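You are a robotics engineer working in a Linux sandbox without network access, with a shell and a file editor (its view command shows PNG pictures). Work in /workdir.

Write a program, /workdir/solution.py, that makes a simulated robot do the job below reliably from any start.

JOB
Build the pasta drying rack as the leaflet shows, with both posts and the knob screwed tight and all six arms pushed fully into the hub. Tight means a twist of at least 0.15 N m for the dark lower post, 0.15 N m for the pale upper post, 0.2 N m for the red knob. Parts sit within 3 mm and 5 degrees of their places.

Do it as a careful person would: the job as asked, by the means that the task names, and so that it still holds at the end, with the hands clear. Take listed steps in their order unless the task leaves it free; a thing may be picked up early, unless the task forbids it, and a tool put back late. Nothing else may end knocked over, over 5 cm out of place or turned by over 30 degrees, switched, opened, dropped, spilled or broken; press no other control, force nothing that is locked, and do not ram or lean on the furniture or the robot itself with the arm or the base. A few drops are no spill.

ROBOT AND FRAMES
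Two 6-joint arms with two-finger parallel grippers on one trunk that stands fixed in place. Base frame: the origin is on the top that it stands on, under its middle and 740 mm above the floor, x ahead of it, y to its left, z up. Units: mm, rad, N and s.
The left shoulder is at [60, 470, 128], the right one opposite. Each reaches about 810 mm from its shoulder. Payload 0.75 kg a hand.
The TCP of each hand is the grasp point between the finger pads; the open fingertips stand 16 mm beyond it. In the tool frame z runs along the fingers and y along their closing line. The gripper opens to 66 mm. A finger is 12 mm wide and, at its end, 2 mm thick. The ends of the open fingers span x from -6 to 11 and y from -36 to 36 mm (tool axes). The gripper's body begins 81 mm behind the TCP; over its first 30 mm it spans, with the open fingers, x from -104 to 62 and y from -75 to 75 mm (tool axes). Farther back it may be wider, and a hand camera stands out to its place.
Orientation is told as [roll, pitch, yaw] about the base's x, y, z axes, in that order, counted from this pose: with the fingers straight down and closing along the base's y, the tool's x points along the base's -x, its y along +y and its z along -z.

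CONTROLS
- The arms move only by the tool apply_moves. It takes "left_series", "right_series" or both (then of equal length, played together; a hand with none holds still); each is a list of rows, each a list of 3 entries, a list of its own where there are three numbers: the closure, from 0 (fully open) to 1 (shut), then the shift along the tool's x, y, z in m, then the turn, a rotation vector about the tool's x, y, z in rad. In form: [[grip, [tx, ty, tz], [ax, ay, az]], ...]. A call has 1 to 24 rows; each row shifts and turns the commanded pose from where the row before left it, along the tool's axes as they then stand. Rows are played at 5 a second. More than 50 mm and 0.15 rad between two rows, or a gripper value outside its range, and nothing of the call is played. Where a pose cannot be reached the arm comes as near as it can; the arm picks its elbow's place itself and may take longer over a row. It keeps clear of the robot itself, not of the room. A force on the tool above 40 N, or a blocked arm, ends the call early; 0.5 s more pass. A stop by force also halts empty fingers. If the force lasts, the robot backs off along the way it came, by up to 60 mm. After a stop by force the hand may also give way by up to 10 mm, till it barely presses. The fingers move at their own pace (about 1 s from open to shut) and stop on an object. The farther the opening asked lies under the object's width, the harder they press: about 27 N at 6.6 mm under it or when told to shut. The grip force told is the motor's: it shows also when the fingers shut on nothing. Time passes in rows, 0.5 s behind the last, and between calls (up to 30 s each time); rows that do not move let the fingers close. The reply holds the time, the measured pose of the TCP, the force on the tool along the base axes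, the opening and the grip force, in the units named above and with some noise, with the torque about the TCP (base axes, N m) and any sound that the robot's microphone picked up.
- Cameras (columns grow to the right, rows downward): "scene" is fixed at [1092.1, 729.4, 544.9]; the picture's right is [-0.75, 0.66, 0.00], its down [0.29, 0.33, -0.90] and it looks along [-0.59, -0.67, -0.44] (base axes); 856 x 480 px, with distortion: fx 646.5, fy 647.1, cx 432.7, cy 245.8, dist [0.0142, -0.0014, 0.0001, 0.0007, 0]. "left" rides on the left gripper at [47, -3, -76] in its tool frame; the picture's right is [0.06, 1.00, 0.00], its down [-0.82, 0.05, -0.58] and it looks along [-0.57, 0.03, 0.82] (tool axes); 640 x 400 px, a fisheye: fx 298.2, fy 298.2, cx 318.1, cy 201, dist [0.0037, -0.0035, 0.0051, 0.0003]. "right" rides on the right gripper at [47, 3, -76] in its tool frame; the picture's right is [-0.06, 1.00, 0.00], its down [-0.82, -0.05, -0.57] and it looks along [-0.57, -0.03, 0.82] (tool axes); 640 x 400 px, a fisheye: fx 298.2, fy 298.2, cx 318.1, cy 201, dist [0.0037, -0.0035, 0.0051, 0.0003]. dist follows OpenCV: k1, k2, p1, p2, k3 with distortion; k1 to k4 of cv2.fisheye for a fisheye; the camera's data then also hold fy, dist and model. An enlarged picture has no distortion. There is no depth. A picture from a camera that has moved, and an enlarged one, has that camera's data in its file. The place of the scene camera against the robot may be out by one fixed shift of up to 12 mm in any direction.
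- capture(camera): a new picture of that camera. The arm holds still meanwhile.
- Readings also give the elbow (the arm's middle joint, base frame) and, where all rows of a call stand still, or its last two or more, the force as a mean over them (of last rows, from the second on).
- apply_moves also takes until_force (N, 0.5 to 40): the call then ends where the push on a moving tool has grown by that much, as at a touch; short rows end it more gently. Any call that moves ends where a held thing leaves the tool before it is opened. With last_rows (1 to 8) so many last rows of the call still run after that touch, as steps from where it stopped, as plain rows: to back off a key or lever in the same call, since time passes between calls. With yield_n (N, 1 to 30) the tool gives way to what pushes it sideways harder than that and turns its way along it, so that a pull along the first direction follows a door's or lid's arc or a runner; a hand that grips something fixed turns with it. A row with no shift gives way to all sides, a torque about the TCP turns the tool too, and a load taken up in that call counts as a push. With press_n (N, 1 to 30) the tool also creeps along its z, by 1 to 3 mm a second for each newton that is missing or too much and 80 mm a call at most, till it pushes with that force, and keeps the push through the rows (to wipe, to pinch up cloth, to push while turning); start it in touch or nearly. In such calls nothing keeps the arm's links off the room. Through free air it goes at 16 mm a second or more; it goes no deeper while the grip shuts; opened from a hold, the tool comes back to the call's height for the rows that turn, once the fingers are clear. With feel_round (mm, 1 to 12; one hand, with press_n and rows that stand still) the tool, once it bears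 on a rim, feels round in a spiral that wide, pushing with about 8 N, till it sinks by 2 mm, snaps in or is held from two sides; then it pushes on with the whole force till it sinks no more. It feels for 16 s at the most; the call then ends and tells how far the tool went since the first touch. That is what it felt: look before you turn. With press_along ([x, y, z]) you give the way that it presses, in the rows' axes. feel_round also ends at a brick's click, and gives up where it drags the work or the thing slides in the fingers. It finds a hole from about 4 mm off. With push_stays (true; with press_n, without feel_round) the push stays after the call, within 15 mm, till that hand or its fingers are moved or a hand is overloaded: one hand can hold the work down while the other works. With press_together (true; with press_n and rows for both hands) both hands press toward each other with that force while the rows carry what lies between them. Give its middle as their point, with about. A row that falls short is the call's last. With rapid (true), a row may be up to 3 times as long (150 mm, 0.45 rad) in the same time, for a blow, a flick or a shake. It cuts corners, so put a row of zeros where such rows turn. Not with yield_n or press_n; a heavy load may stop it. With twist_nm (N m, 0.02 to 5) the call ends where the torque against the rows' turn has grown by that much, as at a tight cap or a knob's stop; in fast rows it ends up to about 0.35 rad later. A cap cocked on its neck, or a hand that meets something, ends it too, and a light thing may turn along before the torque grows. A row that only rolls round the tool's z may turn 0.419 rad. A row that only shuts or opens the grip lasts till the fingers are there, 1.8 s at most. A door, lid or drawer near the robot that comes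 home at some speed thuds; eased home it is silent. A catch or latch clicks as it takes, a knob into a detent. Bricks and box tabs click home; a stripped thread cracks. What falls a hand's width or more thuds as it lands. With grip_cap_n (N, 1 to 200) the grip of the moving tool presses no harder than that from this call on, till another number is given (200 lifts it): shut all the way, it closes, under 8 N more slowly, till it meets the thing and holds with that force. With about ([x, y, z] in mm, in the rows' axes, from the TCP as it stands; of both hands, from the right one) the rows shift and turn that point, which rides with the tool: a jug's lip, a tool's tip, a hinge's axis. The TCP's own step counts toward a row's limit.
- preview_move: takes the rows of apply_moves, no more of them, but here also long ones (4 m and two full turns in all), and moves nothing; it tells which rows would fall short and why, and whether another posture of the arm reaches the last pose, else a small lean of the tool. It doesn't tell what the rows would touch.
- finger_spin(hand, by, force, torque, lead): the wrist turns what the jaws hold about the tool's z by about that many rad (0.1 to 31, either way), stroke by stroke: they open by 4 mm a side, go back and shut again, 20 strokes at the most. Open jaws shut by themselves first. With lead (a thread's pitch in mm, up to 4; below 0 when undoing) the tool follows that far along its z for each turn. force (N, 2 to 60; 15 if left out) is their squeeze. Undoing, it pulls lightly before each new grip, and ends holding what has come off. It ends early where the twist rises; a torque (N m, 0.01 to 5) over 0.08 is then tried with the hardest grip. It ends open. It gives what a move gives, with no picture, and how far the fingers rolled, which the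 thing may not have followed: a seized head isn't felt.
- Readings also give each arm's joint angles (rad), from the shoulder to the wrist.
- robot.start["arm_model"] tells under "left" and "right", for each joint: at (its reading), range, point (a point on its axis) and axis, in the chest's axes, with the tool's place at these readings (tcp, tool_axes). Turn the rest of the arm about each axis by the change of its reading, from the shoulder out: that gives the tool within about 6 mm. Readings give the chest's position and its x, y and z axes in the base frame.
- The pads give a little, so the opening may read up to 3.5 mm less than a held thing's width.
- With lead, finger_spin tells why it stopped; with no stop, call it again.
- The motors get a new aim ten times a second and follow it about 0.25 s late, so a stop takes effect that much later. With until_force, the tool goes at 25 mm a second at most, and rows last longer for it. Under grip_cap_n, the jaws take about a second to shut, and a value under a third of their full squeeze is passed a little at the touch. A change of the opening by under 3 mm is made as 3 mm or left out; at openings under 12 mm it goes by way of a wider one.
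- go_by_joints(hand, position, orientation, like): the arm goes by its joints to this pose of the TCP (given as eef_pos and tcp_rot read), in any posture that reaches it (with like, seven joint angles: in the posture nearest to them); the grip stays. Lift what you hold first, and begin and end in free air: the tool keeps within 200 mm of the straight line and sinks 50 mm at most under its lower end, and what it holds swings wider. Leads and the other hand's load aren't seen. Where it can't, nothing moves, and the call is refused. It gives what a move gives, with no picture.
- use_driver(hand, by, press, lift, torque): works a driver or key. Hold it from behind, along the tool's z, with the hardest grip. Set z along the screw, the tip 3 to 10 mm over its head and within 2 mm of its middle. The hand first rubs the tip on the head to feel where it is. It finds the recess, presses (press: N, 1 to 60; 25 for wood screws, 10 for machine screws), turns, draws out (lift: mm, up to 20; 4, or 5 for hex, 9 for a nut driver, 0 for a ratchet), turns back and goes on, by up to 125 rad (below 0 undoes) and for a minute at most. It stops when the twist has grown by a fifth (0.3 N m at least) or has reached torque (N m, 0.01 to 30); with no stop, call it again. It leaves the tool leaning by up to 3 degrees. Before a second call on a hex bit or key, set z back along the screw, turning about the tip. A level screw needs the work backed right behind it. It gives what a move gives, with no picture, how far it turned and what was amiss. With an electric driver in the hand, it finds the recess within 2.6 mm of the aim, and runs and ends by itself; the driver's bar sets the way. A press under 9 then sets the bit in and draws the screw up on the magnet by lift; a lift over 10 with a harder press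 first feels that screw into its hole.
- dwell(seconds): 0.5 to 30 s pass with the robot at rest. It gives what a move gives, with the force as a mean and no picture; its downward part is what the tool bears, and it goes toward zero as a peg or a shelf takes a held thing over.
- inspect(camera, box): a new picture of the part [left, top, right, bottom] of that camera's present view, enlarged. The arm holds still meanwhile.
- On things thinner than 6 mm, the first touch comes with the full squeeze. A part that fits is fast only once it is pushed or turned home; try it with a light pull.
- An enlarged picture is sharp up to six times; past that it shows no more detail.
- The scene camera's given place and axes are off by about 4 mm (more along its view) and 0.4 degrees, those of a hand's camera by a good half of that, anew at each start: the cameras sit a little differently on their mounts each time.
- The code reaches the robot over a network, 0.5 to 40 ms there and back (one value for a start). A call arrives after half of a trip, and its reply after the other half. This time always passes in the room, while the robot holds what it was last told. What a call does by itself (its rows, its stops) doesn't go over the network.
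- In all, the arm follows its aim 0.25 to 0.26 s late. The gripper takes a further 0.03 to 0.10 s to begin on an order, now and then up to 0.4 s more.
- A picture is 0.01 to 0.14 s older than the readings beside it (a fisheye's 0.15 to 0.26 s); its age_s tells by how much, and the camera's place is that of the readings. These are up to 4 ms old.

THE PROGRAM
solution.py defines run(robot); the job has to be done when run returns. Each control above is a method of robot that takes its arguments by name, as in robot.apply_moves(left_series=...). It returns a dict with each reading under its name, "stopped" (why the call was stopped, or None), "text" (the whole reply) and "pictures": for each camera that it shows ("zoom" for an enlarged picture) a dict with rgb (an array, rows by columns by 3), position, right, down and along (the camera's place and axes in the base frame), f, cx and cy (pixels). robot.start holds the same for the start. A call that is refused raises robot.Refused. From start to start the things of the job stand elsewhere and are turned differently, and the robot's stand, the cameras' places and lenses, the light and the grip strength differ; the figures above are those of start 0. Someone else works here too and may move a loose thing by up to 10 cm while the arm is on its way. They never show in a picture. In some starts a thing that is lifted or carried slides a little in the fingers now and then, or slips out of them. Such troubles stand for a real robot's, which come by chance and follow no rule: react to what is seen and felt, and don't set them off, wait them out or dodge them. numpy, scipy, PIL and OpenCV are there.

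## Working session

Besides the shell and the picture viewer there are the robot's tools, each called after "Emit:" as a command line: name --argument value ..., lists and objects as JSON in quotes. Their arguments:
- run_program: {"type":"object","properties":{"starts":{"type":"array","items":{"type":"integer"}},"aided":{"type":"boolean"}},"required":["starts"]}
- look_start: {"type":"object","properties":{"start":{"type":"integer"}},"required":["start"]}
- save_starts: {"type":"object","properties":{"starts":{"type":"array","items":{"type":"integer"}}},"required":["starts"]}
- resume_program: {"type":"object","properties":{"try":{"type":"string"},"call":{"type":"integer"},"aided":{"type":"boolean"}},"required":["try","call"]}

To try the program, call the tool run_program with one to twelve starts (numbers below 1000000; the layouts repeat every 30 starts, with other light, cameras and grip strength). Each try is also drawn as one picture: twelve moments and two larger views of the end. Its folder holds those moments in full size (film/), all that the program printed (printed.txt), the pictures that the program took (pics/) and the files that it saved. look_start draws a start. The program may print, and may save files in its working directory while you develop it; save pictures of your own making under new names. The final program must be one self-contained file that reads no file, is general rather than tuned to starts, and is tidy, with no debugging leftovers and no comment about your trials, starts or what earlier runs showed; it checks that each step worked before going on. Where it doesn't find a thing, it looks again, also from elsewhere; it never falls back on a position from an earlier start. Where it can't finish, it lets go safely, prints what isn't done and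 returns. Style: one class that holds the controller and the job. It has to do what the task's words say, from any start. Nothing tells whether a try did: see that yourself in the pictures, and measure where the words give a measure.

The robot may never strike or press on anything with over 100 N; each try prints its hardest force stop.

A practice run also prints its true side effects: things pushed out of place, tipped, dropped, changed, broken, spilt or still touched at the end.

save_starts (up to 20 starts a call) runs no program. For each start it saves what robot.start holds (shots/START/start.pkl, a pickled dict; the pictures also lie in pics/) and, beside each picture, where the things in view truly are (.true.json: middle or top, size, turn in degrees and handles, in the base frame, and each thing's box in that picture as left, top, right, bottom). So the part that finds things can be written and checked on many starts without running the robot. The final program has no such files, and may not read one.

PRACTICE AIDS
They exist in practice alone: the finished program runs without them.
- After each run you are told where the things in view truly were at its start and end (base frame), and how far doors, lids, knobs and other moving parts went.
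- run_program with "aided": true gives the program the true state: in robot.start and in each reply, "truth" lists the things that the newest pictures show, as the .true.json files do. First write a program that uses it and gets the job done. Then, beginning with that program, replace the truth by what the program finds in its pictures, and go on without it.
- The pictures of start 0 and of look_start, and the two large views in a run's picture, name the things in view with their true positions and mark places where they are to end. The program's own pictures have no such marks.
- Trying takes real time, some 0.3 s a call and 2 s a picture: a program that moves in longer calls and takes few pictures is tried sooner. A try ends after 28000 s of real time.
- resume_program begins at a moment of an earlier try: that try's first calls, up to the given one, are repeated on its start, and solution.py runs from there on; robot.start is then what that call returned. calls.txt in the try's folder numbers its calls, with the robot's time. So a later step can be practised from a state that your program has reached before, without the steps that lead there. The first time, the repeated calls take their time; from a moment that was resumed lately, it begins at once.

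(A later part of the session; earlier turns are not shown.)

```bash
cd /workdir; cat src/q_spokes.py src/r_job.py
```

```text
    # ------------------------------------------------------------ the wooden arms

    def hole_way(self, hole):
        return self.hub.at[:3, :3] @ HOLES[hole]

    def spoke_pose(self, hole, depth, roll=0.0, end=1):
        """The pose of a wooden arm with one end or the other so deep in a hole. Without roll, its upper side is up."""
        way = HOLES[hole]
        return self.hub.at @ pose(way * (HUB_FLAT + 70 - depth) + EZ * HOLE_Z, turn(way * roll) @ frame(way * end, EZ))

    def tool_for(self, arm, depth, more_roll=0.0):
        """The tool pose at which the held wooden arm is so deep in the hole that the hand works on."""
        hold = arm.load.links[-1].at
        return self.spoke_pose(arm.hole, depth, arm.roll + more_roll, np.sign(hold[0, 2])) @ inv(hold)

    def tip_in_hole(self, dowel, hole):
        """A wooden arm's inner end against the mouth of a hole: to the side, upward and inward."""
        ends = apply(inv(self.hub.at) @ dowel.at, [70 * EZ, -70 * EZ]) - HOLES[hole] * HUB_FLAT - EZ * HOLE_Z
        return ends[np.argmin(ends @ HOLES[hole])] @ np.column_stack([np.cross(EZ, HOLES[hole]), EZ, -HOLES[hole]])

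    def depth_in(self, dowel, hole):
        """How deep a wooden arm sits in a hole; below zero if it is not in it."""
        side, up, depth = self.tip_in_hole(dowel, hole)
        return depth if np.hypot(side, up) < 3.5 and depth < HOLE_DEPTH + 6 else min(depth, -1.0)

    def depth_held(self, arm):
        return self.depth_in(arm.load, arm.hole) if arm.load in self.dowels else -np.inf

    def on_spoke(self, hole, reach):
        """The point of a wooden arm's axis that lies so far from the hub's, and its way from there to the hole's axis."""
        dowel, way, centre = self.spokes[hole], self.hole_way(hole), apply(self.hub.at, EZ * HOLE_Z)
        point = apply(dowel.at, EZ * (reach - (dowel.at[:3, 3] - centre) @ way) / (dowel.at[:3, 2] @ way))
        return point, centre + way * reach - point

    def outer_end(self, hole):
        dowel = self.spokes[hole]
        return apply(dowel.at, 70 * EZ * np.sign(dowel.at[:3, 2] @ self.hole_way(hole)))

    def seek_spoke(self, hole, views):
        """Tries a wooden arm in all the ways that it can sit in its hole, and leaves it in the one that fits best."""
        dowel, way = self.spokes[hole], HOLES[hole]
        own, pivot = dowel.links[-1], way * (HUB_FLAT - 6) + EZ * HOLE_Z
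        low, high = np.array([HOLE_DEPTH if dowel.home else 3, -11, -11]), np.array([HOLE_DEPTH + 1.5 * (not dowel.home), 11, 11])

        def seated(tried):
            axes = frame(np.column_stack([np.full(len(tried), 125), tried[:, 1:]]) @ [way, np.cross(EZ, way), EZ], EZ)
            return axes, pivot + axes[..., 2] * (76 - tried[:, :1])

        chance, tried, before = np.random.default_rng(0), np.array([[HOLE_DEPTH, 0, 0]]), own.at[:3, 3]
        for reach, count in ((1.6, 600 if dowel.home else 3000), (0.8, 800), (0.4, 500), (0.2, 300), (0, 0)):
            axes, origins = seated(tried)
            reset(own, pose(origins[0], axes[0]))
            self.place_parts()
            if not count:
                break
            fresh = chance.uniform(low, high, (count, 3)) if len(tried) == 1 else tried[np.arange(count) % len(tried)]
            tried = np.clip(np.vstack([tried, fresh + chance.normal(0, reach, (count, 3)) * [2, 1, 1]]), low, high)
            axes, origins = seated(tried)
            outlines = (visible_outline(view, dowel, self.parts, 8.0) for view in views)
            score = sum((agreement(seen, self.hub.at[:3, :3] @ axes, apply(self.hub.at, origins), reach)
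                         for seen in outlines if seen), -0.004 * ((origins - before) ** 2).sum(1))
            tried = tried[np.argsort(-score)[:int(25 * reach)]]
        blur(own, (0.15, 0.15, 0.1 if dowel.home else 0.5), (0.2, 0.2, 0), frame(way, EZ), pivot)

    def look_at_hub(self, arms, shift=1.5):
        """Measures the hub, and the wooden arms that these hands hold or have left in their holes; tells whether all
        were seen."""
        loads, holes = [arm.load for arm in arms if arm.load], [arm.hole for arm in arms if arm.hole in self.spokes]
        spokes = [self.spokes[hole] for hole in holes]
        for doubt in (shift, 4 * shift + 4):
            blur(self.foot.links[0], (doubt, doubt, 0.2), (0.1, 0.1, 0))
            blur(self.hub.links[-1], 0.02, (0, 0, doubt))
            for arm in (arm for arm in arms if arm.load):
                along = 0.15 if doubt == shift and self.depth_held(arm) > 0 else doubt
                blur(arm.load.links[-1], (along, 0.1, 0.4 * doubt), (0.2, doubt, 0.3), about=np.zeros(3))
            window = middle(self.hub) + np.array([[x, y, z] for x in (-45, 45) for y in (-45, 45) for z in (-25, 25)])
            wide = np.vstack([window] + [apply(b.at, skin("arm")) for b in loads + spokes])
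            ends = np.array([self.outer_end(hole) + EZ * z for hole in holes for z in (-14, 14)]).reshape(-1, 3)
            views = [self.picture(arm.camera, np.vstack([window, apply(arm.joints.at, [0, 0, 10]),
                                                         ends[norm(ends - arm.joints.at[:3, 3], axis=1) < 110]])) for arm in arms]
            views = [view for view in views + [self.picture(self.scene, wide, 10.0)] if view]
            seen = self.look([self.pale, self.hub, self.knob] + loads, views)
            if all(b in seen for b in [self.hub] + loads):
                for hole in holes:
                    self.seek_spoke(hole, views)
                if len(self.look(spokes, views)) == len(spokes) and all(borne_out(b, 0.3) for b in spokes):
                    return True
        return False

    def watch_hub(self, arms, shift=1.5):
        if not self.look_at_hub(arms, shift):
            raise RuntimeError("the hub or a wooden arm at it is not seen where it should be")

    def watch_loads(self, *arms):
        seen = self.look_at_hub(arms)
        if not all(self.holds(arm) for arm in arms):
            raise RuntimeError("a wooden arm slipped out of the fingers")
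        if not seen and not (all(self.look_at_load(arm) for arm in arms) and self.look_at_hub(arms)):
            raise RuntimeError("the hub or the wooden arm before it is not seen")

    def is_filled(self, arm):
        """Looks whether a wooden arm that is out of the hands is in a hand's hole; if not, it counts as lost."""
        hole = arm.hole
        dowel = self.spokes.get(hole) or next((b for b in self.dowels if not self.knows(b)), None)
        if dowel is None:
            return False
        depth = self.depth_in(dowel, hole) if hole in self.spokes else 0
        self.forget(dowel)
        reset(dowel.links[0], inv(self.hub.at) @ self.spoke_pose(hole, depth if depth > 2 else 10))
        dowel.links, dowel.home, self.spokes[hole] = self.hub.links + dowel.links, False, dowel
        self.remember(dowel)
        self.reach_for(arm)
        if not self.look_at_hub([arm], 2.5):
            self.forget(self.spokes.pop(hole))
        return hole in self.spokes

    def nearest_dowel(self, arm):
        """The loose wooden arm that a hand takes next, a lost one first, and how far away it is."""
        loose = [b for b in self.dowels if b not in self.spokes.values() and b is not arm.other.load]
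        return min(((b, norm(middle(b) - arm.shoulder) * self.knows(b)) for b in loose), key=lambda pair: pair[1])

    def fetch_dowel(self, arm):
        """Picks a wooden arm up so that it can be offered to the hand's hole with as little roll as may be."""
        choices = [np.array([self.spoke_pose(arm.hole, 14, rad(roll), end) for roll in rolls for end in (1, -1)])
                   for rolls in ((0,), (-6, 6), range(0, 360, 10))]
        self.fetch(self.nearest_dowel(arm)[0], choices, self.hole_way(arm.hole) * 40, [arm])
        self.park(arm)

    def regrip(self, arm):
        """Takes hold of the wooden arm that sits in the hand's hole."""
        self.go_round_spoke(arm)
        self.set_fingers(arm, 0.0)
        self.attach(arm, self.spokes.pop(arm.hole))
        arm.roll = 0.0
        self.watch_loads(arm)

    def free_rolls(self, arm, depths, opening):
        """What it costs to hold the wooden arm at its hole, rolled on by each of ROLLS."""
        tools = np.array([[self.tool_for(arm, depth, roll) for roll in ROLLS] for depth in depths])
        q, costs = joints_for(arm, tools)
        usable = np.isfinite(costs.max(0)) & (tools[0, :, 2, 2] < -0.42)
        if usable.any():
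            usable[usable] = self.clearances(arm, q[-1, usable], opening) > 2
        return np.where(usable, costs.max(0), np.inf)

    def present(self, arm):
        """Brings the held wooden arm before its hole, if it can with the side up that was up before."""
        arm.roll = 0.0
        costs = self.free_rolls(arm, (-22, 14), 34) + np.minimum((ROLLS / rad(4)) ** 2, 12)
        if not np.isfinite(costs).any():
            self.lay_aside(arm)
            raise RuntimeError("a wooden arm cannot be brought to its hole as it is held")
        arm.roll = ROLLS[costs.argmin()]
        self.travel(arm, self.solved(arm, self.tool_for(arm, -22)), 12.0)

    def try_depth(self, arm, depth, wiggle=0.0):
        """Moves the held wooden arm gently toward a depth in its hole, and wiggles it there by so many mm; returns the
        depth that it has then."""
        tool, way = self.tool_for(arm, depth), self.hole_way(arm.hole)
        circle = [shifted(tool, turn(way * angle) @ EZ * wiggle) for angle in rad(np.arange(0, 361, 45)) if wiggle]
        self.glide([(arm, self.line(arm, tool) + list(self.solved(arm, np.array(circle + [tool]))))], 2.5, False)
        self.watch_loads(arm)
        say('try', arm.name, arm.hole, depth, 'wiggle', wiggle, 'roll %.0f' % np.degrees(arm.roll), self.tip_in_hole(arm.load, arm.hole), self.hub.at[:3, 3])
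        return self.depth_held(arm)

    def enter(self, arm):
        """Lines the held wooden arm up with its hole and works its end past the mouth."""
        for _ in range(4):
            self.watch_loads(arm)
            for depth in (-6, -3) if self.depth_held(arm) < 0 else ():
                hold = arm.load.links[-1].at
                self.slide(arm, self.tool_for(arm, depth), 6.0, 1.0, apply(hold, -70 * EZ * np.sign(hold[0, 2])))
                self.watch_loads(arm)
            if any(self.try_depth(arm, 5.5, wiggle) > ENTERED for wiggle in (0, 0.9, 1.6)) or self.try_depth(arm, -4) > 1.5:
                return
        raise RuntimeError("a wooden arm does not go into its hole")

    def twist(self, arm):
        """Rolls the held wooden arm a step farther in its hole, if need be with a new and deeper grip."""
        free = np.roll(np.isfinite(self.free_rolls(arm, (8, 14), 30)), len(ROLLS) // 2)
        ahead, behind = (np.argmin(side) * (ROLLS[1] - ROLLS[0]) for side in (free[:0:-1], free[1:])[::int(arm.side)])
        if ahead < TWIST_STEP:
            behind, hold = min(behind, 2 * TWIST_STEP), arm.load.links[-1]
            self.try_depth(arm, 15)
            depth = self.depth_held(arm)
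            self.set_fingers(arm, 26)
            hold.at = shifted(hold.at, EZ * (PINCH - pinched(hold.at)))
            for step in np.linspace(0, behind, 4):
                self.slide(arm, self.tool_for(arm, depth, arm.side * step), 8.0)
            arm.roll, ahead = arm.roll + arm.side * behind, ahead + behind
            self.settle(arm, self.tool_for(arm, depth), 1.2)
            self.set_fingers(arm, 0.0)
            self.watch_loads(arm)
        arm.roll -= arm.side * min(ahead, TWIST_STEP)
        self.lower(arm, self.tool_for(arm, 14), 6.0)

    def holds_fast(self, arm):
        """Pulls lightly on the held wooden arm, till it slides in its hole or the hub leans after it."""
        depth, rest = self.depth_held(arm), self.hub.at[:3, 3]
        for pull in (6, 8, 10):
            if self.try_depth(arm, depth - pull) < depth - 2.3:
                return False
            if self.hole_way(arm.hole) @ (self.hub.at[:3, 3] - rest) > 3:
                break
        return True

    def squeeze(self):
        """The hands push their wooden arms into the hub against each other, about as hard as the grip allows."""
        tools = [self.tool_for(arm, 10) for arm in self.arms]
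        for force in (5, 8, 10, 10, 6, 2):
            if self.exert([(arm, tool, -self.hole_way(arm.hole) * force) for arm, tool in zip(self.arms, tools)]):
                break
        self.glide([(arm, [arm.q]) for arm in self.arms])
        self.watch_loads(*self.arms)
        say('squeezed', [self.tip_in_hole(a.load, a.hole).round(1) for a in self.arms], self.hub.at[:3, 3], 'rolls', np.degrees([a.roll for a in self.arms]))

    def wedge_pair(self):
        """Gets both held wooden arms to stick in their holes. One that does not stall where its hole gets tight is
        tried with a pull, and twisted as long as it is loose."""
        untried = list(self.arms)
        for _ in range(20):
            self.squeeze()
            doubted = [arm for arm in untried if not 5.5 < self.depth_held(arm) < 12]
            if not doubted:
                return
            for arm in doubted:
                if self.holds_fast(arm):
                    untried.remove(arm)
                elif self.depth_held(arm) < ENTERED:
                    self.enter(arm)
                else:
                    self.twist(arm)
        raise RuntimeError("a wooden arm finds no hold in its hole")

    def leave_in_hole(self, arm):
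        arm.load.home, self.spokes[arm.hole] = False, arm.load
        self.release(arm, 34, self.hub)
        self.back_off(arm, 35)

    def press_inward(self, tools, way, strokes, least):
        """The left hand pushes against the way and the right one along it, each for its stroke (mm) and with the least
        force at the least: harder whenever they stall, and at the end less again. A hand that drives the other one back
        eases off, so the rack stays where it is."""
        def push(forces):
            stopped = self.exert([(arm, tool, -arm.side * way * force) for arm, tool, force in zip(self.arms, tools, forces)])
            return stopped, np.array([-arm.side * way @ (arm.joints.at[:3, 3] - at) for arm, at in zip(self.arms, starts)])

        starts, gone, farthest = [arm.joints.at[:3, 3] for arm in self.arms], np.zeros(2), np.zeros(2)
        level, caps, stalls = 6, np.full(2, float(PUSH)), 0
        for _ in range(28):
            forces = np.minimum(level - np.clip(0.6 * (farthest - gone - 1), 0, 5)[::-1], caps)
            before, (stopped, gone) = gone, push(forces)
            farthest, stalled = np.maximum(farthest, gone), (gone - before).sum() < 1.2
            caps = np.where([norm(arm.force) > 33 for arm in self.arms], forces, caps)
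            stalls = (stalls + 1) * stalled
            say('push', forces, gone, strokes, [round(float(norm(a.force))) for a in self.arms], watch(self, level))
            if stopped or (farthest - gone).max() > 14 or (gone - strokes).max() > 20:
                break
            if stalled and (level >= PUSH or level >= least and stalls >= 3 and gone.sum() > sum(strokes) - 2):
                break
            level += 3 * stalled
        for share in (0.7, 0.4, 0.15) if not stopped else ():
            push(forces * share)
        self.glide([(arm, [arm.q]) for arm in self.arms])

    def tools_along(self, hole, reach, contact):
        """Tool poses, leaning away from the hub and rolled in steps, with a point of the hand on a hole's axis."""
        axes = turn(EY * rad(20)) @ DOWN @ turn(EZ * np.pi)
        on_axis = self.hub.at @ pose(HOLES[hole] * reach + EZ * HOLE_Z, frame(EZ, HOLES[hole]))
        return np.array([on_axis @ pose(r=turn(EX * rad(roll)) @ axes) @ pose(-np.array(contact)) for roll in LEANS])

    def choose_lean(self, arm, tools):
        """Of rows of tool poses, one row for each of LEANS, the hand takes the easiest that begins clear of everything."""
        costs = joints_for(arm, tools)[1].max(1) + (LEANS / 50) ** 2
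        arm.sway, arm.asked = self.free_goal(arm, tools[:, 0], costs, 34, [self.spokes[arm.hole]]), 34
        if arm.sway is None:
            raise RuntimeError(f"the {arm.name} hand does not get to a wooden arm")

    def pusher_pose(self, arm, gap):
        on_axis = self.tools_along(arm.hole, 0, PUSHER)[arm.sway]
        return shifted(on_axis, self.outer_end(arm.hole) + self.hole_way(arm.hole) * gap - apply(on_axis, PUSHER))

    def short_of_home(self):
        return np.array([HOLE_DEPTH - self.depth_in(self.spokes[arm.hole], arm.hole) for arm in self.arms])

    def push_ends(self, least):
        """Presses two opposite wooden arms into the hub, with the sides of the shut fingers on their ends."""
        for arm in self.arms:
            self.choose_lean(arm, np.stack([self.tools_along(arm.hole, reach, PUSHER) for reach in (186, 140)], 1))
            self.travel(arm, self.solved(arm, self.pusher_pose(arm, 22)), 10.0)
        self.watch_hub(self.arms, 2.5)
        say('left in', watch(self))
        for arm in self.arms:
            arm.asked = 0.0
            self.slide(arm, self.pusher_pose(arm, 2), 6.0, 1.2, PUSHER)
        self.press_inward([self.tools_along(arm.hole, 150, PUSHER)[arm.sway] for arm in self.arms],
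                          self.hole_way(self.left.hole), self.short_of_home() + 2, least)
        self.glide([(arm, self.line(arm, shifted(arm.joints.at, self.hole_way(arm.hole) * 16))) for arm in self.arms], 5.0)
        for arm in self.arms:
            self.set_fingers(arm, 34)
        self.watch_hub(self.arms, 4.0)
        say('pushed', watch(self))

    def face_rack(self):
        """Measures the rack anew; returns the hole that faces the left hand best."""
        self.locate(self.foot)
        self.watch_hub([], 4.0)
        return max(range(6), key=lambda hole: self.hole_way(hole) @ heading(FACING))

    def fit_pair(self):
        """Puts a wooden arm into each hand's hole and pushes both home. The hand with the longer way fetches first, as
        it may need the other one's help."""
        self.face_rack()
        empty = [arm for arm in self.arms if not arm.load and not self.is_filled(arm)]
        if not all(self.knows(dowel) for dowel in self.dowels):
            self.take_stock()
        for arm in sorted(empty, key=lambda arm: -self.nearest_dowel(arm)[1]):
            self.fetch_dowel(arm)
        for arm in self.right, self.left:
            if not arm.load:
                self.regrip(arm)
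            elif self.depth_held(arm) < ENTERED:
                self.present(arm)
                self.enter(arm)
        self.wedge_pair()
        for arm in self.arms:
            self.leave_in_hole(arm)
        for least, doubt in ((18, 1.3), (27, 1.6), (PUSH, 3.0)):
            self.push_ends(least)
            if self.short_of_home().max() < doubt:
                break
        else:
            raise RuntimeError("a wooden arm has not gone all the way into the hub")
        for arm in self.arms:
            self.spokes[arm.hole].home = True

    def pinch_ways(self, hole, angle):
        """For each of LEANS, the tool poses that grip a wooden arm and turn the rack by the angle, and the one before."""
        turns = np.array([turned(np.eye(4), -EZ * a, self.hub.at[:3, 3]) for a in np.linspace(0, 1.07 * angle, 8)])
        pinches = pose(-self.on_spoke(hole, PINCH_REACH)[1]) @ self.tools_along(hole, PINCH_REACH, PINCH)[:, None]
        return np.hstack([turns @ pinches, backed(pinches, 30)])

    def reach_for(self, arm, angle=0.0):
        """Takes a hand to the wooden arm in its hole, ready to grip it and turn the rack by the angle."""
        ways = self.pinch_ways(arm.hole, angle)
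        self.choose_lean(arm, ways)
        self.travel(arm, self.solved(arm, ways[arm.sway, -1]), 10.0)

    def go_round_spoke(self, arm, angle=0.0):
        """Puts the open fingers round the wooden arm in the hand's hole."""
        self.reach_for(arm, angle)
        self.watch_hub([arm])
        self.slide(arm, self.pinch_ways(arm.hole, 0.0)[arm.sway, 0], 8.0, 1.2)

    def turn_rack(self, angle):
        """Turns the rack clockwise, the way that tightens it, by the two opposite wooden arms that the hands grip."""
        centre, before = self.hub.at[:3, 3], [arm.joints.at[:3, 3] for arm in self.arms]
        turns = np.array([turned(np.eye(4), -EZ * a, centre) for a in np.linspace(0, angle, 20)[1:]])
        self.glide([(arm, list(self.solved(arm, turns @ arm.joints.at))) for arm in self.arms], 12.0, False)
        after = [arm.joints.at[:3, 3] for arm in self.arms]
        own, base = self.hub.links[-1], self.foot.links[0]
        own.at = own.at @ pose(r=turn(EZ * wrap(azimuth(after[0] - after[1]) - azimuth(before[0] - before[1]))))
        base.at = shifted(base.at, (np.mean(after, 0) - np.mean(before, 0)) * [1, 1, 0])
        self.place_parts()

    def straighten(self, last):
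        """Grips the two wooden arms and sets them true to their holes. But for the last pair, it first turns the rack
        by them till the next two holes face the hands."""
        self.watch_hub([])
        wanted = wrap(azimuth(self.hole_way((self.left.hole + 1) % 6)) - FACING)
        angle = wanted = wanted * (not last and wanted > rad(12))
        while angle > rad(10) and any(np.isinf(joints_for(arm, self.pinch_ways(arm.hole, angle))[1].max(1).min())
                                      for arm in self.arms):
            angle *= 0.85
        for arm in self.arms:
            self.go_round_spoke(arm, angle)
        for arm in self.arms:
            self.set_fingers(arm, 0.0)
        if angle:
            self.turn_rack(angle)
        for attempt in range(6):
            self.watch_hub(self.arms, 1.5 if attempt else 4.0)
            say('straighten', watch(self))
            misses = [(arm, self.on_spoke(arm.hole, PINCH_REACH)[1]) for arm in self.arms]
            moves = [(arm, self.line(arm, shifted(arm.joints.at, miss))) for arm, miss in misses if norm(miss) > 1.2]
            if not moves:
                break
            self.glide(moves, 2.5)
        for arm in self.arms:
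            self.set_fingers(arm, 34)
        for arm in self.arms:
            self.back_off(arm, 32)
        self.watch_hub(self.arms)
        say('let go', watch(self))
        if max(norm(self.on_spoke(arm.hole, 80)[1]) for arm in self.arms) > 1.8:
            raise RuntimeError("a wooden arm does not stand straight")
        self.park_both()
        if wanted - angle > rad(25) and angle > rad(10):
            self.straighten(last)

    def add_pair(self, last):
        self.persist(self.fit_pair, tries=5)
        say(checkpoint(self, 'pair%d' % len(self.spokes)))
        self.persist(self.straighten, last, tries=3)

    # ------------------------------------------------------------ the job

    def withdraw(self, let_go):
        """After a mishap: notes what has slipped out of the hands, and takes them out of the way. They keep what they
        hold, and stay with a wooden arm that is in its hole, unless they are to let go."""
        for arm in self.arms:
            self.call("dwell", seconds=0.5)
            if arm.load and not self.holds(arm):
                body = arm.load
                self.release(arm, 30)
                self.forget(body)
            elif -1 < self.depth_held(arm) <= ENTERED:
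                self.slide(arm, shifted(arm.joints.at, self.hole_way(arm.hole) * 15), 5.0)
            elif let_go and self.depth_held(arm) > ENTERED:
                self.leave_in_hole(arm)
            elif not arm.load and arm.asked < 1 and arm.opening > 5:
                self.set_fingers(arm, arm.opening + 20)
        self.park_both()
        for arm in (arm for arm in self.arms if arm.load and let_go):
            self.lay_aside(arm)

    def persist(self, step, *arguments, tries=6):
        """Does a step, and begins it anew after a mishap, every other time with empty hands."""
        for attempt in range(tries):
            try:
                if attempt:
                    self.withdraw(attempt % 2 == 0)
                return step(*arguments)
            except RuntimeError as trouble:
                say('TROUBLE', step.__name__, trouble, traceback.format_exc()[-900:] if attempt < 2 else '')
                if attempt == tries - 1:
                    raise

    def steps(self):
        """Does the leaflet's steps one by one, and yields after each."""
        self.survey()
        self.persist(self.place_foot)
        for body in (self.dark, self.pale, self.hub, self.knob):
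            self.persist(self.add_to_rack, body)
            self.rise += self.height_over_seat(body)
            say('DONE', body.kind, self.rise, tt(self, body.kind), checkpoint(self, body.kind))
            yield
        first = self.persist(self.face_rack)
        for pair in range(3):
            self.left.hole, self.right.hole = (first + pair) % 6, (first + pair + 3) % 6
            say('PAIR', self.left.hole, np.degrees(azimuth(self.hole_way(self.left.hole))))
            self.persist(self.add_pair, pair == 2, tries=2)
            say('PAIR DONE', pair, dow(self))
            yield

    def build(self):
        undone = ["the dark post", "the pale post", "the hub", "the knob", "arms 1 and 2", "arms 3 and 4", "arms 5 and 6"]
        try:
            for _ in self.steps():
                undone.pop(0)
            print("The drying rack is built.")
        except RuntimeError as trouble:
            print(f"Stopped, as {trouble}. Not fitted: {', '.join(undone)}.")
            try:
                self.withdraw(True)
            except RuntimeError as trouble:
                print(f"The hands are not clear, as {trouble}.")
```

```bash
cd /workdir; cat src/l_look.py src/n_handle.py
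```

```text
    # ------------------------------------------------------------ looking

    def make_camera(self, name, carriers, carrier_pose, shift, tilt):
        lens = make_view(self.robot.start["pictures"][name])
        mount = link(inv(carrier_pose) @ lens.told, self.belief)
        blur(mount, shift, tilt)
        return Record(name=name, links=carriers + [mount], lens=lens, table=table_colour(lens))

    def picture(self, camera, points=None, border=6.0):
        """A camera's whole picture, or an enlarged one of the points with a border (mm); None if they are out of it."""
        if points is None:
            view = make_view(self.call("capture", camera=camera.name)["pictures"][camera.name])
            if camera.table is None:
                camera.table = table_colour(view)
        else:
            box = self.box_round(camera, points, border)
            if box is None:
                return None
            view = make_view(self.call("inspect", camera=camera.name, box=box)["pictures"]["zoom"])
        view.links = camera.links
        return read_picture(view, self.scene.table if camera.table is None else camera.table)

    @staticmethod
    def box_round(camera, points, border):
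        lens, at = camera.lens, chained(camera.links)
        pixels = project(lens, at, points)
        shown = in_picture(lens, pixels) & (unit(points - at[:3, 3]) @ at[:3, 2] > 0.55)
        if shown.mean() < 0.15:
            return None
        size = np.array(lens.rgb.shape[1::-1], float)
        low, high = pixels[shown].min(0), pixels[shown].max(0)
        extent = high - low + 2 * border * lens.focal / np.median(norm(points[shown] - at[:3, 3], axis=1))
        if lens.model == "fisheye":
            extent = np.full(2, np.clip(extent.max(), 100, 340))
        else:
            extent = size * np.clip((extent / size).max(), 1 / 6, 1)
        corner = np.clip((low + high - extent) / 2, 0, size - extent)
        return np.r_[corner, corner + extent].round().astype(int).tolist()

    def belief_now(self):
        """Allows for what the arms' errors may have become since the last look; returns the belief's state then."""
        for arm in self.arms:
            let_wander(arm.joints, 0.95 * np.exp(-norm((arm.q - arm.last_seen) * [1, 1, 1, 1, 1, 0.3]) / 0.7))
            arm.last_seen = arm.q.copy()
        for camera in (self.scene, self.left.camera, self.right.camera):
            blur(camera.links[-1], 0.04, 0.005)
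        return snapshot(self.belief)

    def go_back_to(self, state):
        restore(self.belief, state)
        self.place_parts()

    def look(self, bodies, views):
        """Fits the bodies to the views, leaving out those that the views contradict; returns those that were seen."""
        views, bodies, state = [view for view in views if view is not None], list(bodies), self.belief_now()
        while bodies and views:
            fit(self.belief, views, bodies, self.screens())
            doubted = [b for b in bodies if not confirmed(b) and b.support[:, 1].max() >= 14]
            if not doubted:
                return [b for b in bodies if confirmed(b)]
            worst = min(doubted, key=lambda b: b.support[:, 0].sum() / (b.support[:, 1].sum() + 40))
            bodies.remove(worst)
            self.go_back_to(state)
        return []

    def sees(self, body, views, with_them=()):
        return body in self.look([body, *with_them], views)

    @staticmethod
    def fingers(arm):
        return [part("finger", arm.joints, link(pose([0, side * arm.opening / 2, 0], np.diag([1, side, 1])))) for side in (-1, 1)]

    def screens(self):
        """All that is known to stand in the cameras' way."""
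        return self.parts + self.fixtures + self.fingers(self.left) + self.fingers(self.right)

    def calibrate_mount(self, arm):
        """The fingertips in the hand's own picture tell where its camera sits."""
        fingers = self.fingers(arm)
        tips = np.vstack([apply(finger.at, FINGERTIP) for finger in fingers])
        return len(self.look(fingers, [self.picture(arm.camera, tips)])) == 2

    def find(self, body, swept, others=(), tries=8, keep=False):
        """Seeks a thing wherever it may rest in the swept views; the other views help to check it. If it is not found,
        it counts as lost, unless it is to be kept where it was."""
        links, present = body.links, [body.at] * self.knows(body)
        self.forget(body)
        known, views = self.parts + self.fixtures, [view for view in [*swept, *others] if view is not None]
        state, best = snapshot(self.belief), (0.0, None)
        for at in present + guesses([view for view in swept if view is not None], body.kind, known, tries):
            reset(body.links[0], at)
            body.at = at
            allow_for_rest(body, 10.0)
            fit(self.belief, views, [body], known)
            good, shown = body.support.sum(0)
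            gain, points = np.sum([colour_gain(view, body, known) for view in views], axis=0)
            score = good / (shown + 10) * gain / (points + 10)
            free = all(distance(other, middle(body)) > 2 for other in known
                       if other not in self.rack[1:] and (other.kind != "tray" or body.kind == "tray"))
            if confirmed(body) and free and good > 0.5 * shown and score > max(best[0], 0.35):
                best = (score, snapshot(self.belief))
            self.go_back_to(state)
        if best[1] is not None:
            restore(self.belief, best[1])
        elif keep:
            body.links = links
        else:
            return False
        self.remember(body)
        return True

    def remember(self, body):
        (self.parts if body.kind in NAMES else self.fixtures).append(body)
        self.place_parts()

    def forget(self, body):
        body.links = body.links[-1:]
        self.parts, self.fixtures = ([b for b in things if b is not body] for things in (self.parts, self.fixtures))

    def knows(self, body):
        return body in self.parts + self.fixtures

    def lookouts(self, arm):
        """Postures from which a hand's camera overlooks its half of the table."""
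        places = [(340, 420, 250, 0, -10), (410, 300, 235, -60, -12), (500, 470, 220, -120, 12), (400, 400, 215, 45, 0)]
        return [inverse(arm, pose([x, y * arm.side, z], turn(EZ * rad(yaw * arm.side)) @ turn(EY * rad(pitch)) @ DOWN))[0]
                for x, y, z, yaw, pitch in places]

    def look_on(self, arm, point):
        """Takes a free hand to where its camera sees a point past the other arm, and across the scene camera's line of
        sight; tells whether there is such a place."""
        mount, beside = arm.camera.links[-1].at[:3, 3], unit((chained(self.scene.links)[:3, 3] - point) * [1, 1, 0])
        tools, costs = [], []
        for yaw in (yaw for yaw in rad(np.arange(0, 360, 12)) if abs(heading(yaw) @ beside) < 0.8):
            for slope, pitch in rad([(20, 20), (20, 35), (30, 10), (30, 25), (40, 15)]):
                axes, way = turn(EZ * yaw) @ turn(-EY * pitch) @ DOWN, heading(yaw) * np.cos(slope) - EZ * np.sin(slope)
                for length in (220, 270, 330):
                    tools.append(pose(point - way * length - axes @ mount, axes))
                    costs.append(4 * (way @ beside) ** 2 + length / 120 + 2 * slope)
        postures, reach = joints_for(arm, np.array(tools))
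        blocks, radii = arm_points(arm.other, arm.other.q, arm.other.opening)
        marks = point + np.outer([-25, 0, 15], EZ)
        for i in np.argsort(costs + reach)[:np.isfinite(reach).sum()]:
            eye = apply(tools[i], mount)
            rays = np.linspace(marks, np.tile(eye, (3, 1)), 30)[3:].reshape(-1, 3)
            if ((cKDTree(rays).query(blocks)[0] > radii + 12).all() and not hidden(marks, eye, self.fixtures).any()
                    and self.clearances(arm, [postures[i]], FULL_OPENING)[0] > 35):
                arm.asked = FULL_OPENING
                self.travel(arm, postures[i])
                return True
        return False

    def far_views(self, depth=(300, 690)):
        """The scene camera's enlarged pictures of the table's whole width, between two values of x."""
        return [self.picture(self.scene, np.array([[x, y, z] for x in depth for y in stretch for z in (0, 110)], float))
                for stretch in ((130, 480), (-170, 170), (-480, -130))]

    def survey(self):
        """Finds everything on the table. Seeing the same things from all sides also tells each arm's errors."""
        for arm in self.arms:
            self.take_bearings(arm)
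            self.calibrate_mount(arm)
            self.park(arm)
        whole, far = self.picture(self.scene), self.far_views()
        landmarks = [self.foot, *self.trays, self.leaflet]
        for body in landmarks:
            self.find(body, [whole], far)
        for arm in self.arms:
            for index, q in enumerate(self.lookouts(arm)):
                self.travel(arm, q)
                view = self.picture(arm.camera)
                trays = [b for b in self.trays if self.knows(b) and b.at[1, 3] * arm.side > 0]
                self.look(trays + [b for b in self.parts if index > 0 and (b.kind != "arm" or index > 1)], [view])
                for body in landmarks[:3] + [self.dark, self.hub, self.knob, self.pale] * (index > 0):
                    if not self.knows(body):
                        self.find(body, [view], far)
                for tray in trays * (index == 1):
                    self.lay_dowels(tray, [view, *far])
            self.park(arm)
        if self.find(self.leaflet, [whole], far):
            self.left.leaflet = self.right.leaflet = self.leaflet

    def lay_dowels(self, tray, views):
        """Expects a wooden arm in each of a tray's cradles."""
        dowels = [b for b in self.dowels if not self.knows(b)][:3]
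        for x, dowel in zip(CRADLES_X, dowels):
            reset(dowel.links[0], pose([x, 0, CRADLE_Z], frame(EY, EZ)))
            blur(dowel.links[0], (1.0, 5.0, 0.3), (0.2, 0.2, 0.7))
            dowel.links = tray.links + dowel.links
            self.remember(dowel)
        self.look(dowels, views)

    # ------------------------------------------------------------ taking and setting down

    def plan_grasp(self, arm, body, goals, way=15 * EZ):
        """The easiest free grasp of a part that also brings it to one of the goal poses, coming from that far beside
        it, with the hand's camera looking along that way; or None."""
        poses, widths, costs = (np.array(column) for column in zip(*grasps(body)))
        tools = body.at @ poses
        costs = costs + np.max([joints_for(arm, t)[1] for t in (tools, backed(tools, 45), lifted(tools, 25))], axis=0)
        usable = np.flatnonzero(np.isfinite(costs))
        if not len(usable) or not len(goals):
            return None
        ends = goals[None] @ poses[usable, None]
        later = np.maximum(joints_for(arm, ends)[1], joints_for(arm, pose(way) @ ends)[1])
        later[ends[..., :3, 0] @ (way * [1, 1, 0]) < 0] = np.inf
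        total = costs[usable] + later.min(1)
        for i in np.argsort(total)[:min(250, np.isfinite(total).sum())]:
            g = usable[i]
            opening = self.free_opening(arm, body, tools[g], widths[g])
            if opening and self.free_goal(arm, ends[i], later[i], widths[g] + 14, [body], 4) is not None:
                return Record(arm=arm, pose=poses[g], width=widths[g], opening=opening, cost=total[i])
        return None

    def free_opening(self, arm, body, tool, width):
        """An opening with which the fingers can get to a grasp and close there without meeting anything, or None."""
        way, best = joints_for(arm, np.array([backed(tool, length) for length in (0, 8, 18, 30, 45)]))[0], None
        for gap in np.minimum(width + np.arange(0, 25, 6), FULL_OPENING):
            if self.clearances(arm, way[:1], gap, without=[body])[0] < 1.4:
                break
            if gap > width + 5 and self.clearances(arm, way, gap).min() > 1.4:
                best = gap
        return best if best and best >= min(width + 12, FULL_OPENING) else None

    def free_goal(self, arm, tools, costs, opening, without, most=40):
        """The index of the cheapest of the tool poses at which the hand is clear and can draw back, or None."""
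        for i in np.argsort(costs)[:min(most, np.isfinite(costs).sum())]:
            way = joints_for(arm, np.array([tools[i], backed(tools[i], 20)]))[0]
            if self.clearances(arm, way, opening, without=without).min() > 2.0:
                return i
        return None

    def near_view(self, arm, *bodies):
        return self.picture(arm.camera, np.vstack([apply(b.at, skin(b.kind)) for b in bodies]), 14.0)

    def far_view(self, *bodies):
        return self.picture(self.scene, np.vstack([apply(b.at, skin(b.kind)) for b in bodies]), 14.0)

    def unsettle(self, body, shift, turn_by):
        """Allows for a loose part having been shifted and turned on what it rests on."""
        on_side = abs(body.at[2, 2]) < 0.9
        rock, tilt = (0.25 * shift, 0.25 * turn_by) if on_side else (0.1, 0.1)
        own, spin = body.links[-1], turn_by * (on_side or body.kind in ("hub", "tray"))
        blur(own, (shift, shift, rock), (tilt, tilt, spin), about=apply(own.at @ inv(body.at), middle(body)))

    def take_stock(self):
        """Checks the loose things against new pictures, and seeks those that are not where they were. What is not found
        elsewhere is still taken to be in its old place."""
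        self.park_both()
        far, fixed = self.far_views(), [*self.rack, *self.spokes.values(), self.left.load, self.right.load]
        for things in (self.trays, [self.foot, self.dark, self.pale, self.hub, self.knob, *self.dowels]):
            doubted = []
            for body in (b for b in things if self.knows(b) and b not in fixed):
                self.unsettle(body, 0.7, 0.4)
                if not self.sees(body, far) and body.support[:, 1].max() >= 25:
                    doubted.append((body, body.links))
            for body, _ in doubted:
                self.forget(body)
            for body in (b for b in things if not self.knows(b)):
                self.find(body, far)
                say('sought', body.kind, self.knows(body), middle(body))
            for body, links in (pair for pair in doubted if not self.knows(pair[0])):
                body.links = links
                self.remember(body)

    def locate(self, body):
        """Measures a loose part anew. If it is not where it was, all cameras seek it."""
        if self.knows(body):
            self.unsettle(body, 3.0, 3.0)
            view = self.far_view(body)
            seen = self.sees(body, [view])
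            if seen and borne_out(body, 0.8) and body is not self.knob or self.find(body, [view], keep=seen):
                return
        self.forget(body)
        self.take_stock()
        if self.knows(body):
            return
        far, side = self.far_views() + self.far_views((150, 360)), np.sign(body.at[1, 3])
        if self.find(body, far, tries=16):
            return
        for arm in sorted((arm for arm in self.arms if not arm.load), key=lambda arm: -arm.side * side):
            for q in self.lookouts(arm):
                if self.clearances(arm, [q], arm.asked)[0] > 20 and self.route(arm, q):
                    self.travel(arm, q)
                    if self.find(body, [self.picture(arm.camera)], far):
                        self.park(arm)
                        return
            self.park(arm)
        raise RuntimeError(f"the {NAMES[body.kind]} is not to be found")

    def grip(self, body, grasp):
        """Closes the fingers on a part; tells whether they hold it."""
        arm = grasp.arm
        arm.asked = grasp.opening
        self.travel(arm, self.solved(arm, backed(body.at @ grasp.pose, 45)))
        for gap, doubt in ((14, 4.0), (0, 1.0)):
            before = middle(body)
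            self.unsettle(body, doubt, doubt)
            if not self.sees(body, [self.near_view(arm, body)]):
                self.unsettle(body, 5.0, 3.0)
                near, far = self.picture(arm.camera), self.far_view(body)
                if not (self.sees(body, [near, far]) and self.sees(body, [near])):
                    self.find(body, [near], [far])
                    return False
            way = joints_for(arm, np.array([backed(body.at @ grasp.pose, length) for length in (0, 14)]))
            if norm(middle(body) - before) > 14 or not np.isfinite(way[1]).all():
                return False
            self.slide(arm, backed(body.at @ grasp.pose, gap), 8.0, 1.2)
        self.set_fingers(arm, 0.0)
        if not grasp.width - 5 < arm.opening < grasp.width + 3:
            self.set_fingers(arm, grasp.opening)
            self.back_off(arm, 40)
            return False
        return True

    def attach(self, arm, body):
        """The closing fingers centre a part between them and turn its axis parallel to the pads."""
        hold, own = inv(arm.joints.at) @ body.at, body.links[-1]
        axis, point = hold[:3, 2], pinched(hold)
        hold = shifted(turned(hold, swing(axis, unit(axis * [1, 0, 1])), point), -EY * point[1])
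        reset(own, hold)
        blur(own, (1.2, 0.4, 1.2), (1.0, 2.0, 1.0), about=np.zeros(3))
        body.links, arm.load = [arm.joints, own], body
        self.place_parts()

    def holds(self, arm):
        return arm.load is not None and arm.opening > 5.0

    def release(self, arm, opening, parent=None):
        """Opens the fingers; the part stays where it is, on its own or as a part of the parent."""
        body, own = arm.load, arm.load.links[-1]
        reset(own, body.at if parent is None else inv(parent.at) @ body.at)
        body.links, arm.load = [own] if parent is None else [*parent.links, own], None
        self.set_fingers(arm, opening)

    def look_at_load(self, arm, rack=(), helpers=()):
        """Measures how a part sits in the fingers, in which it may have slid, and the rack under it, also with the
        helping hands' cameras. Tells whether they were seen."""
        body = arm.load
        for shift, tilt in ((0.7, 1.0), (5.0, 8.0), (8.0, 16.0)):
            blur(body.links[-1], (shift, 0.1, shift), (0.2 * tilt, tilt, 0.2 * tilt), about=np.zeros(3))
            if rack:
                blur(self.foot.links[0], (shift, shift, 0.05), (0.03, 0.03, 0))
            points = np.vstack([apply(b.at, skin(b.kind)) for b in (body, *rack[-1:])])
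            points = points[points[:, 2] > body.at[2, 3] - 75] if rack else points
            views = [self.picture(camera, points, 14.0) for camera in [hand.camera for hand in (arm, *helpers)] + [self.scene]]
            if not self.holds(arm):
                raise RuntimeError(f"the {NAMES[body.kind]} slipped out of the fingers")
            seen = self.look([body, *rack], views)
            if body in seen and len(seen) > bool(rack):
                return True
        return False

    def take(self, body, grasp):
        """Grips and lifts a part; tells whether the fingers got it."""
        arm = grasp.arm
        if not self.grip(body, grasp):
            self.park(arm)
            return False
        self.attach(arm, body)
        self.slide(arm, lifted(arm.joints.at, 25), 5.0)
        self.look_at_load(arm)
        return True

    def best_grasp(self, body, goals, way, arms):
        plans = [plan for plan in (self.plan_grasp(arm, body, goals, way) for arm in arms) if plan]
        return min(plans, key=lambda plan: plan.cost, default=None)

    def free_rests(self, body, arms):
        """Some poses, each with its rolls, in which a part would lie clear of everything and near one of the arms."""
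        others, rests = [b for b in self.parts + self.fixtures if b is not body], []
        for arm in arms:
            for place in np.mgrid[250:560:25, -475:476:25, 0:1].reshape(3, -1).T:
                toward = (arm.shoulder - place)[:2]
                for angle in rad(np.arange(-90, 91, 30)) if 230 < norm(toward) < 560 else ():
                    at = shifted(lying(body.kind, azimuth(toward) + angle), place + EZ * floor_under(others, place))
                    rests.append((at, abs(norm(toward) - 380) / 8))
        poses, costs = (np.array(column) for column in zip(*rests))
        points = skin(body.kind) @ poses[:, :3, :3].swapaxes(1, 2) + poses[:, None, :3, 3]
        points[..., 2] = points[..., 2].min(1, keepdims=True) + 12
        room = np.min([distance(b, points).min(1) for b in others], axis=0)
        best = []
        for at in (poses[i] for i in np.argsort(costs - np.minimum(room, 45)) if room[i] > 11):
            if len(best) < 28 and all(norm(at[:3, 3] - old[:3, 3]) > 70 or at[:3, 2] @ old[:3, 2] < 0.95 for old in best):
                best.append(at)
        return [spun(at, 6 if body is self.hub else 24) for at in best]

    def plan_transfer(self, body, goals, way, arms):
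        """A grasp and the poses on the table from which the part can then be brought to one of the goals; or None."""
        options = []
        for rests in self.free_rests(body, arms):
            first = self.best_grasp(body, rests, 15 * EZ, [arm for arm in self.arms if not arm.load])
            body.at = rests[0]
            second = first and self.best_grasp(body, goals, way, arms)
            self.place_parts()
            options += [(first.cost + second.cost, first, rests)] if second else []
            if len(options) == 5:
                break
        return min(options, key=lambda option: option[0])[1:] if options else None

    def fetch(self, body, choices, way=15 * EZ, arms=None):
        """Picks a part up so that it can be brought to a goal pose, from the first of several sets that allows it, and
        returns the arm that holds it. A part that lies awkwardly is first laid down in a better way."""
        arms = arms or self.arms
        self.take_stock()
        for _ in range(6):
            self.locate(body)
            grasp = next(filter(None, (self.best_grasp(body, goals, way, arms) for goals in choices)), None)
            say('grasp', body.kind, grasp and (grasp.arm.name, round(grasp.cost, 1), grasp.width, grasp.opening, round(np.degrees(np.arccos(-grasp.pose[2, 2]))), inv(grasp.pose)[:3, 3], (body.at @ grasp.pose)[2, :3]))
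            if grasp:
                if self.take(body, grasp):
                    return grasp.arm
                continue
            transfer = self.plan_transfer(body, choices[-1], way, arms)
            say('transfer', transfer and (transfer[0].arm.name, round(transfer[0].cost, 1), round(np.degrees(np.arccos(-transfer[0].pose[2, 2]))), transfer[1][0][:3, 3], transfer[1][0][:3, 2]))
            if not transfer:
                self.forget(body)
            elif self.take(body, transfer[0]):
                self.put_down(transfer[0].arm, transfer[1])
        raise RuntimeError(f"the {NAMES[body.kind]} cannot be picked up")

    def put_down(self, arm, goals):
        """Lays the load down at the handiest of the goal poses."""
        body, width = arm.load, arm.opening
        tools = goals @ inv(body.links[-1].at)
        costs = np.maximum(joints_for(arm, tools)[1], joints_for(arm, lifted(tools, 15))[1])
        best = self.free_goal(arm, tools, costs + 2 * np.abs(tools[:, 2, 1]), width + 14, [body], 150)
        if best is None:
            raise RuntimeError(f"there is no free place for the {NAMES[body.kind]}")
        self.travel(arm, self.solved(arm, lifted(tools[best], 15)))
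        self.look_at_load(arm)
        tool = goals[best] @ inv(body.links[-1].at)
        self.slide(arm, lifted(tool, 4), 5.0, 1.2)
        self.lower(arm, lifted(tool, -2.0))
        self.release(arm, width + 16)
        reset(body.links[-1], goals[best])
        allow_for_rest(body, 5.0)
        self.back_off(arm, 20)
        self.park(arm)

    def lay_aside(self, arm):
        self.put_down(arm, np.vstack(self.free_rests(arm.load, [arm])))

    def lower(self, arm, tool, stride=2.5, times=1):
        """Slides toward a pose against some resistance, harder each time, but learns nothing lasting from that."""
        lead = arm.lead
        for _ in range(times):
            if self.glide([(arm, self.line(arm, tool))], stride):
                break
        arm.lead = lead
```

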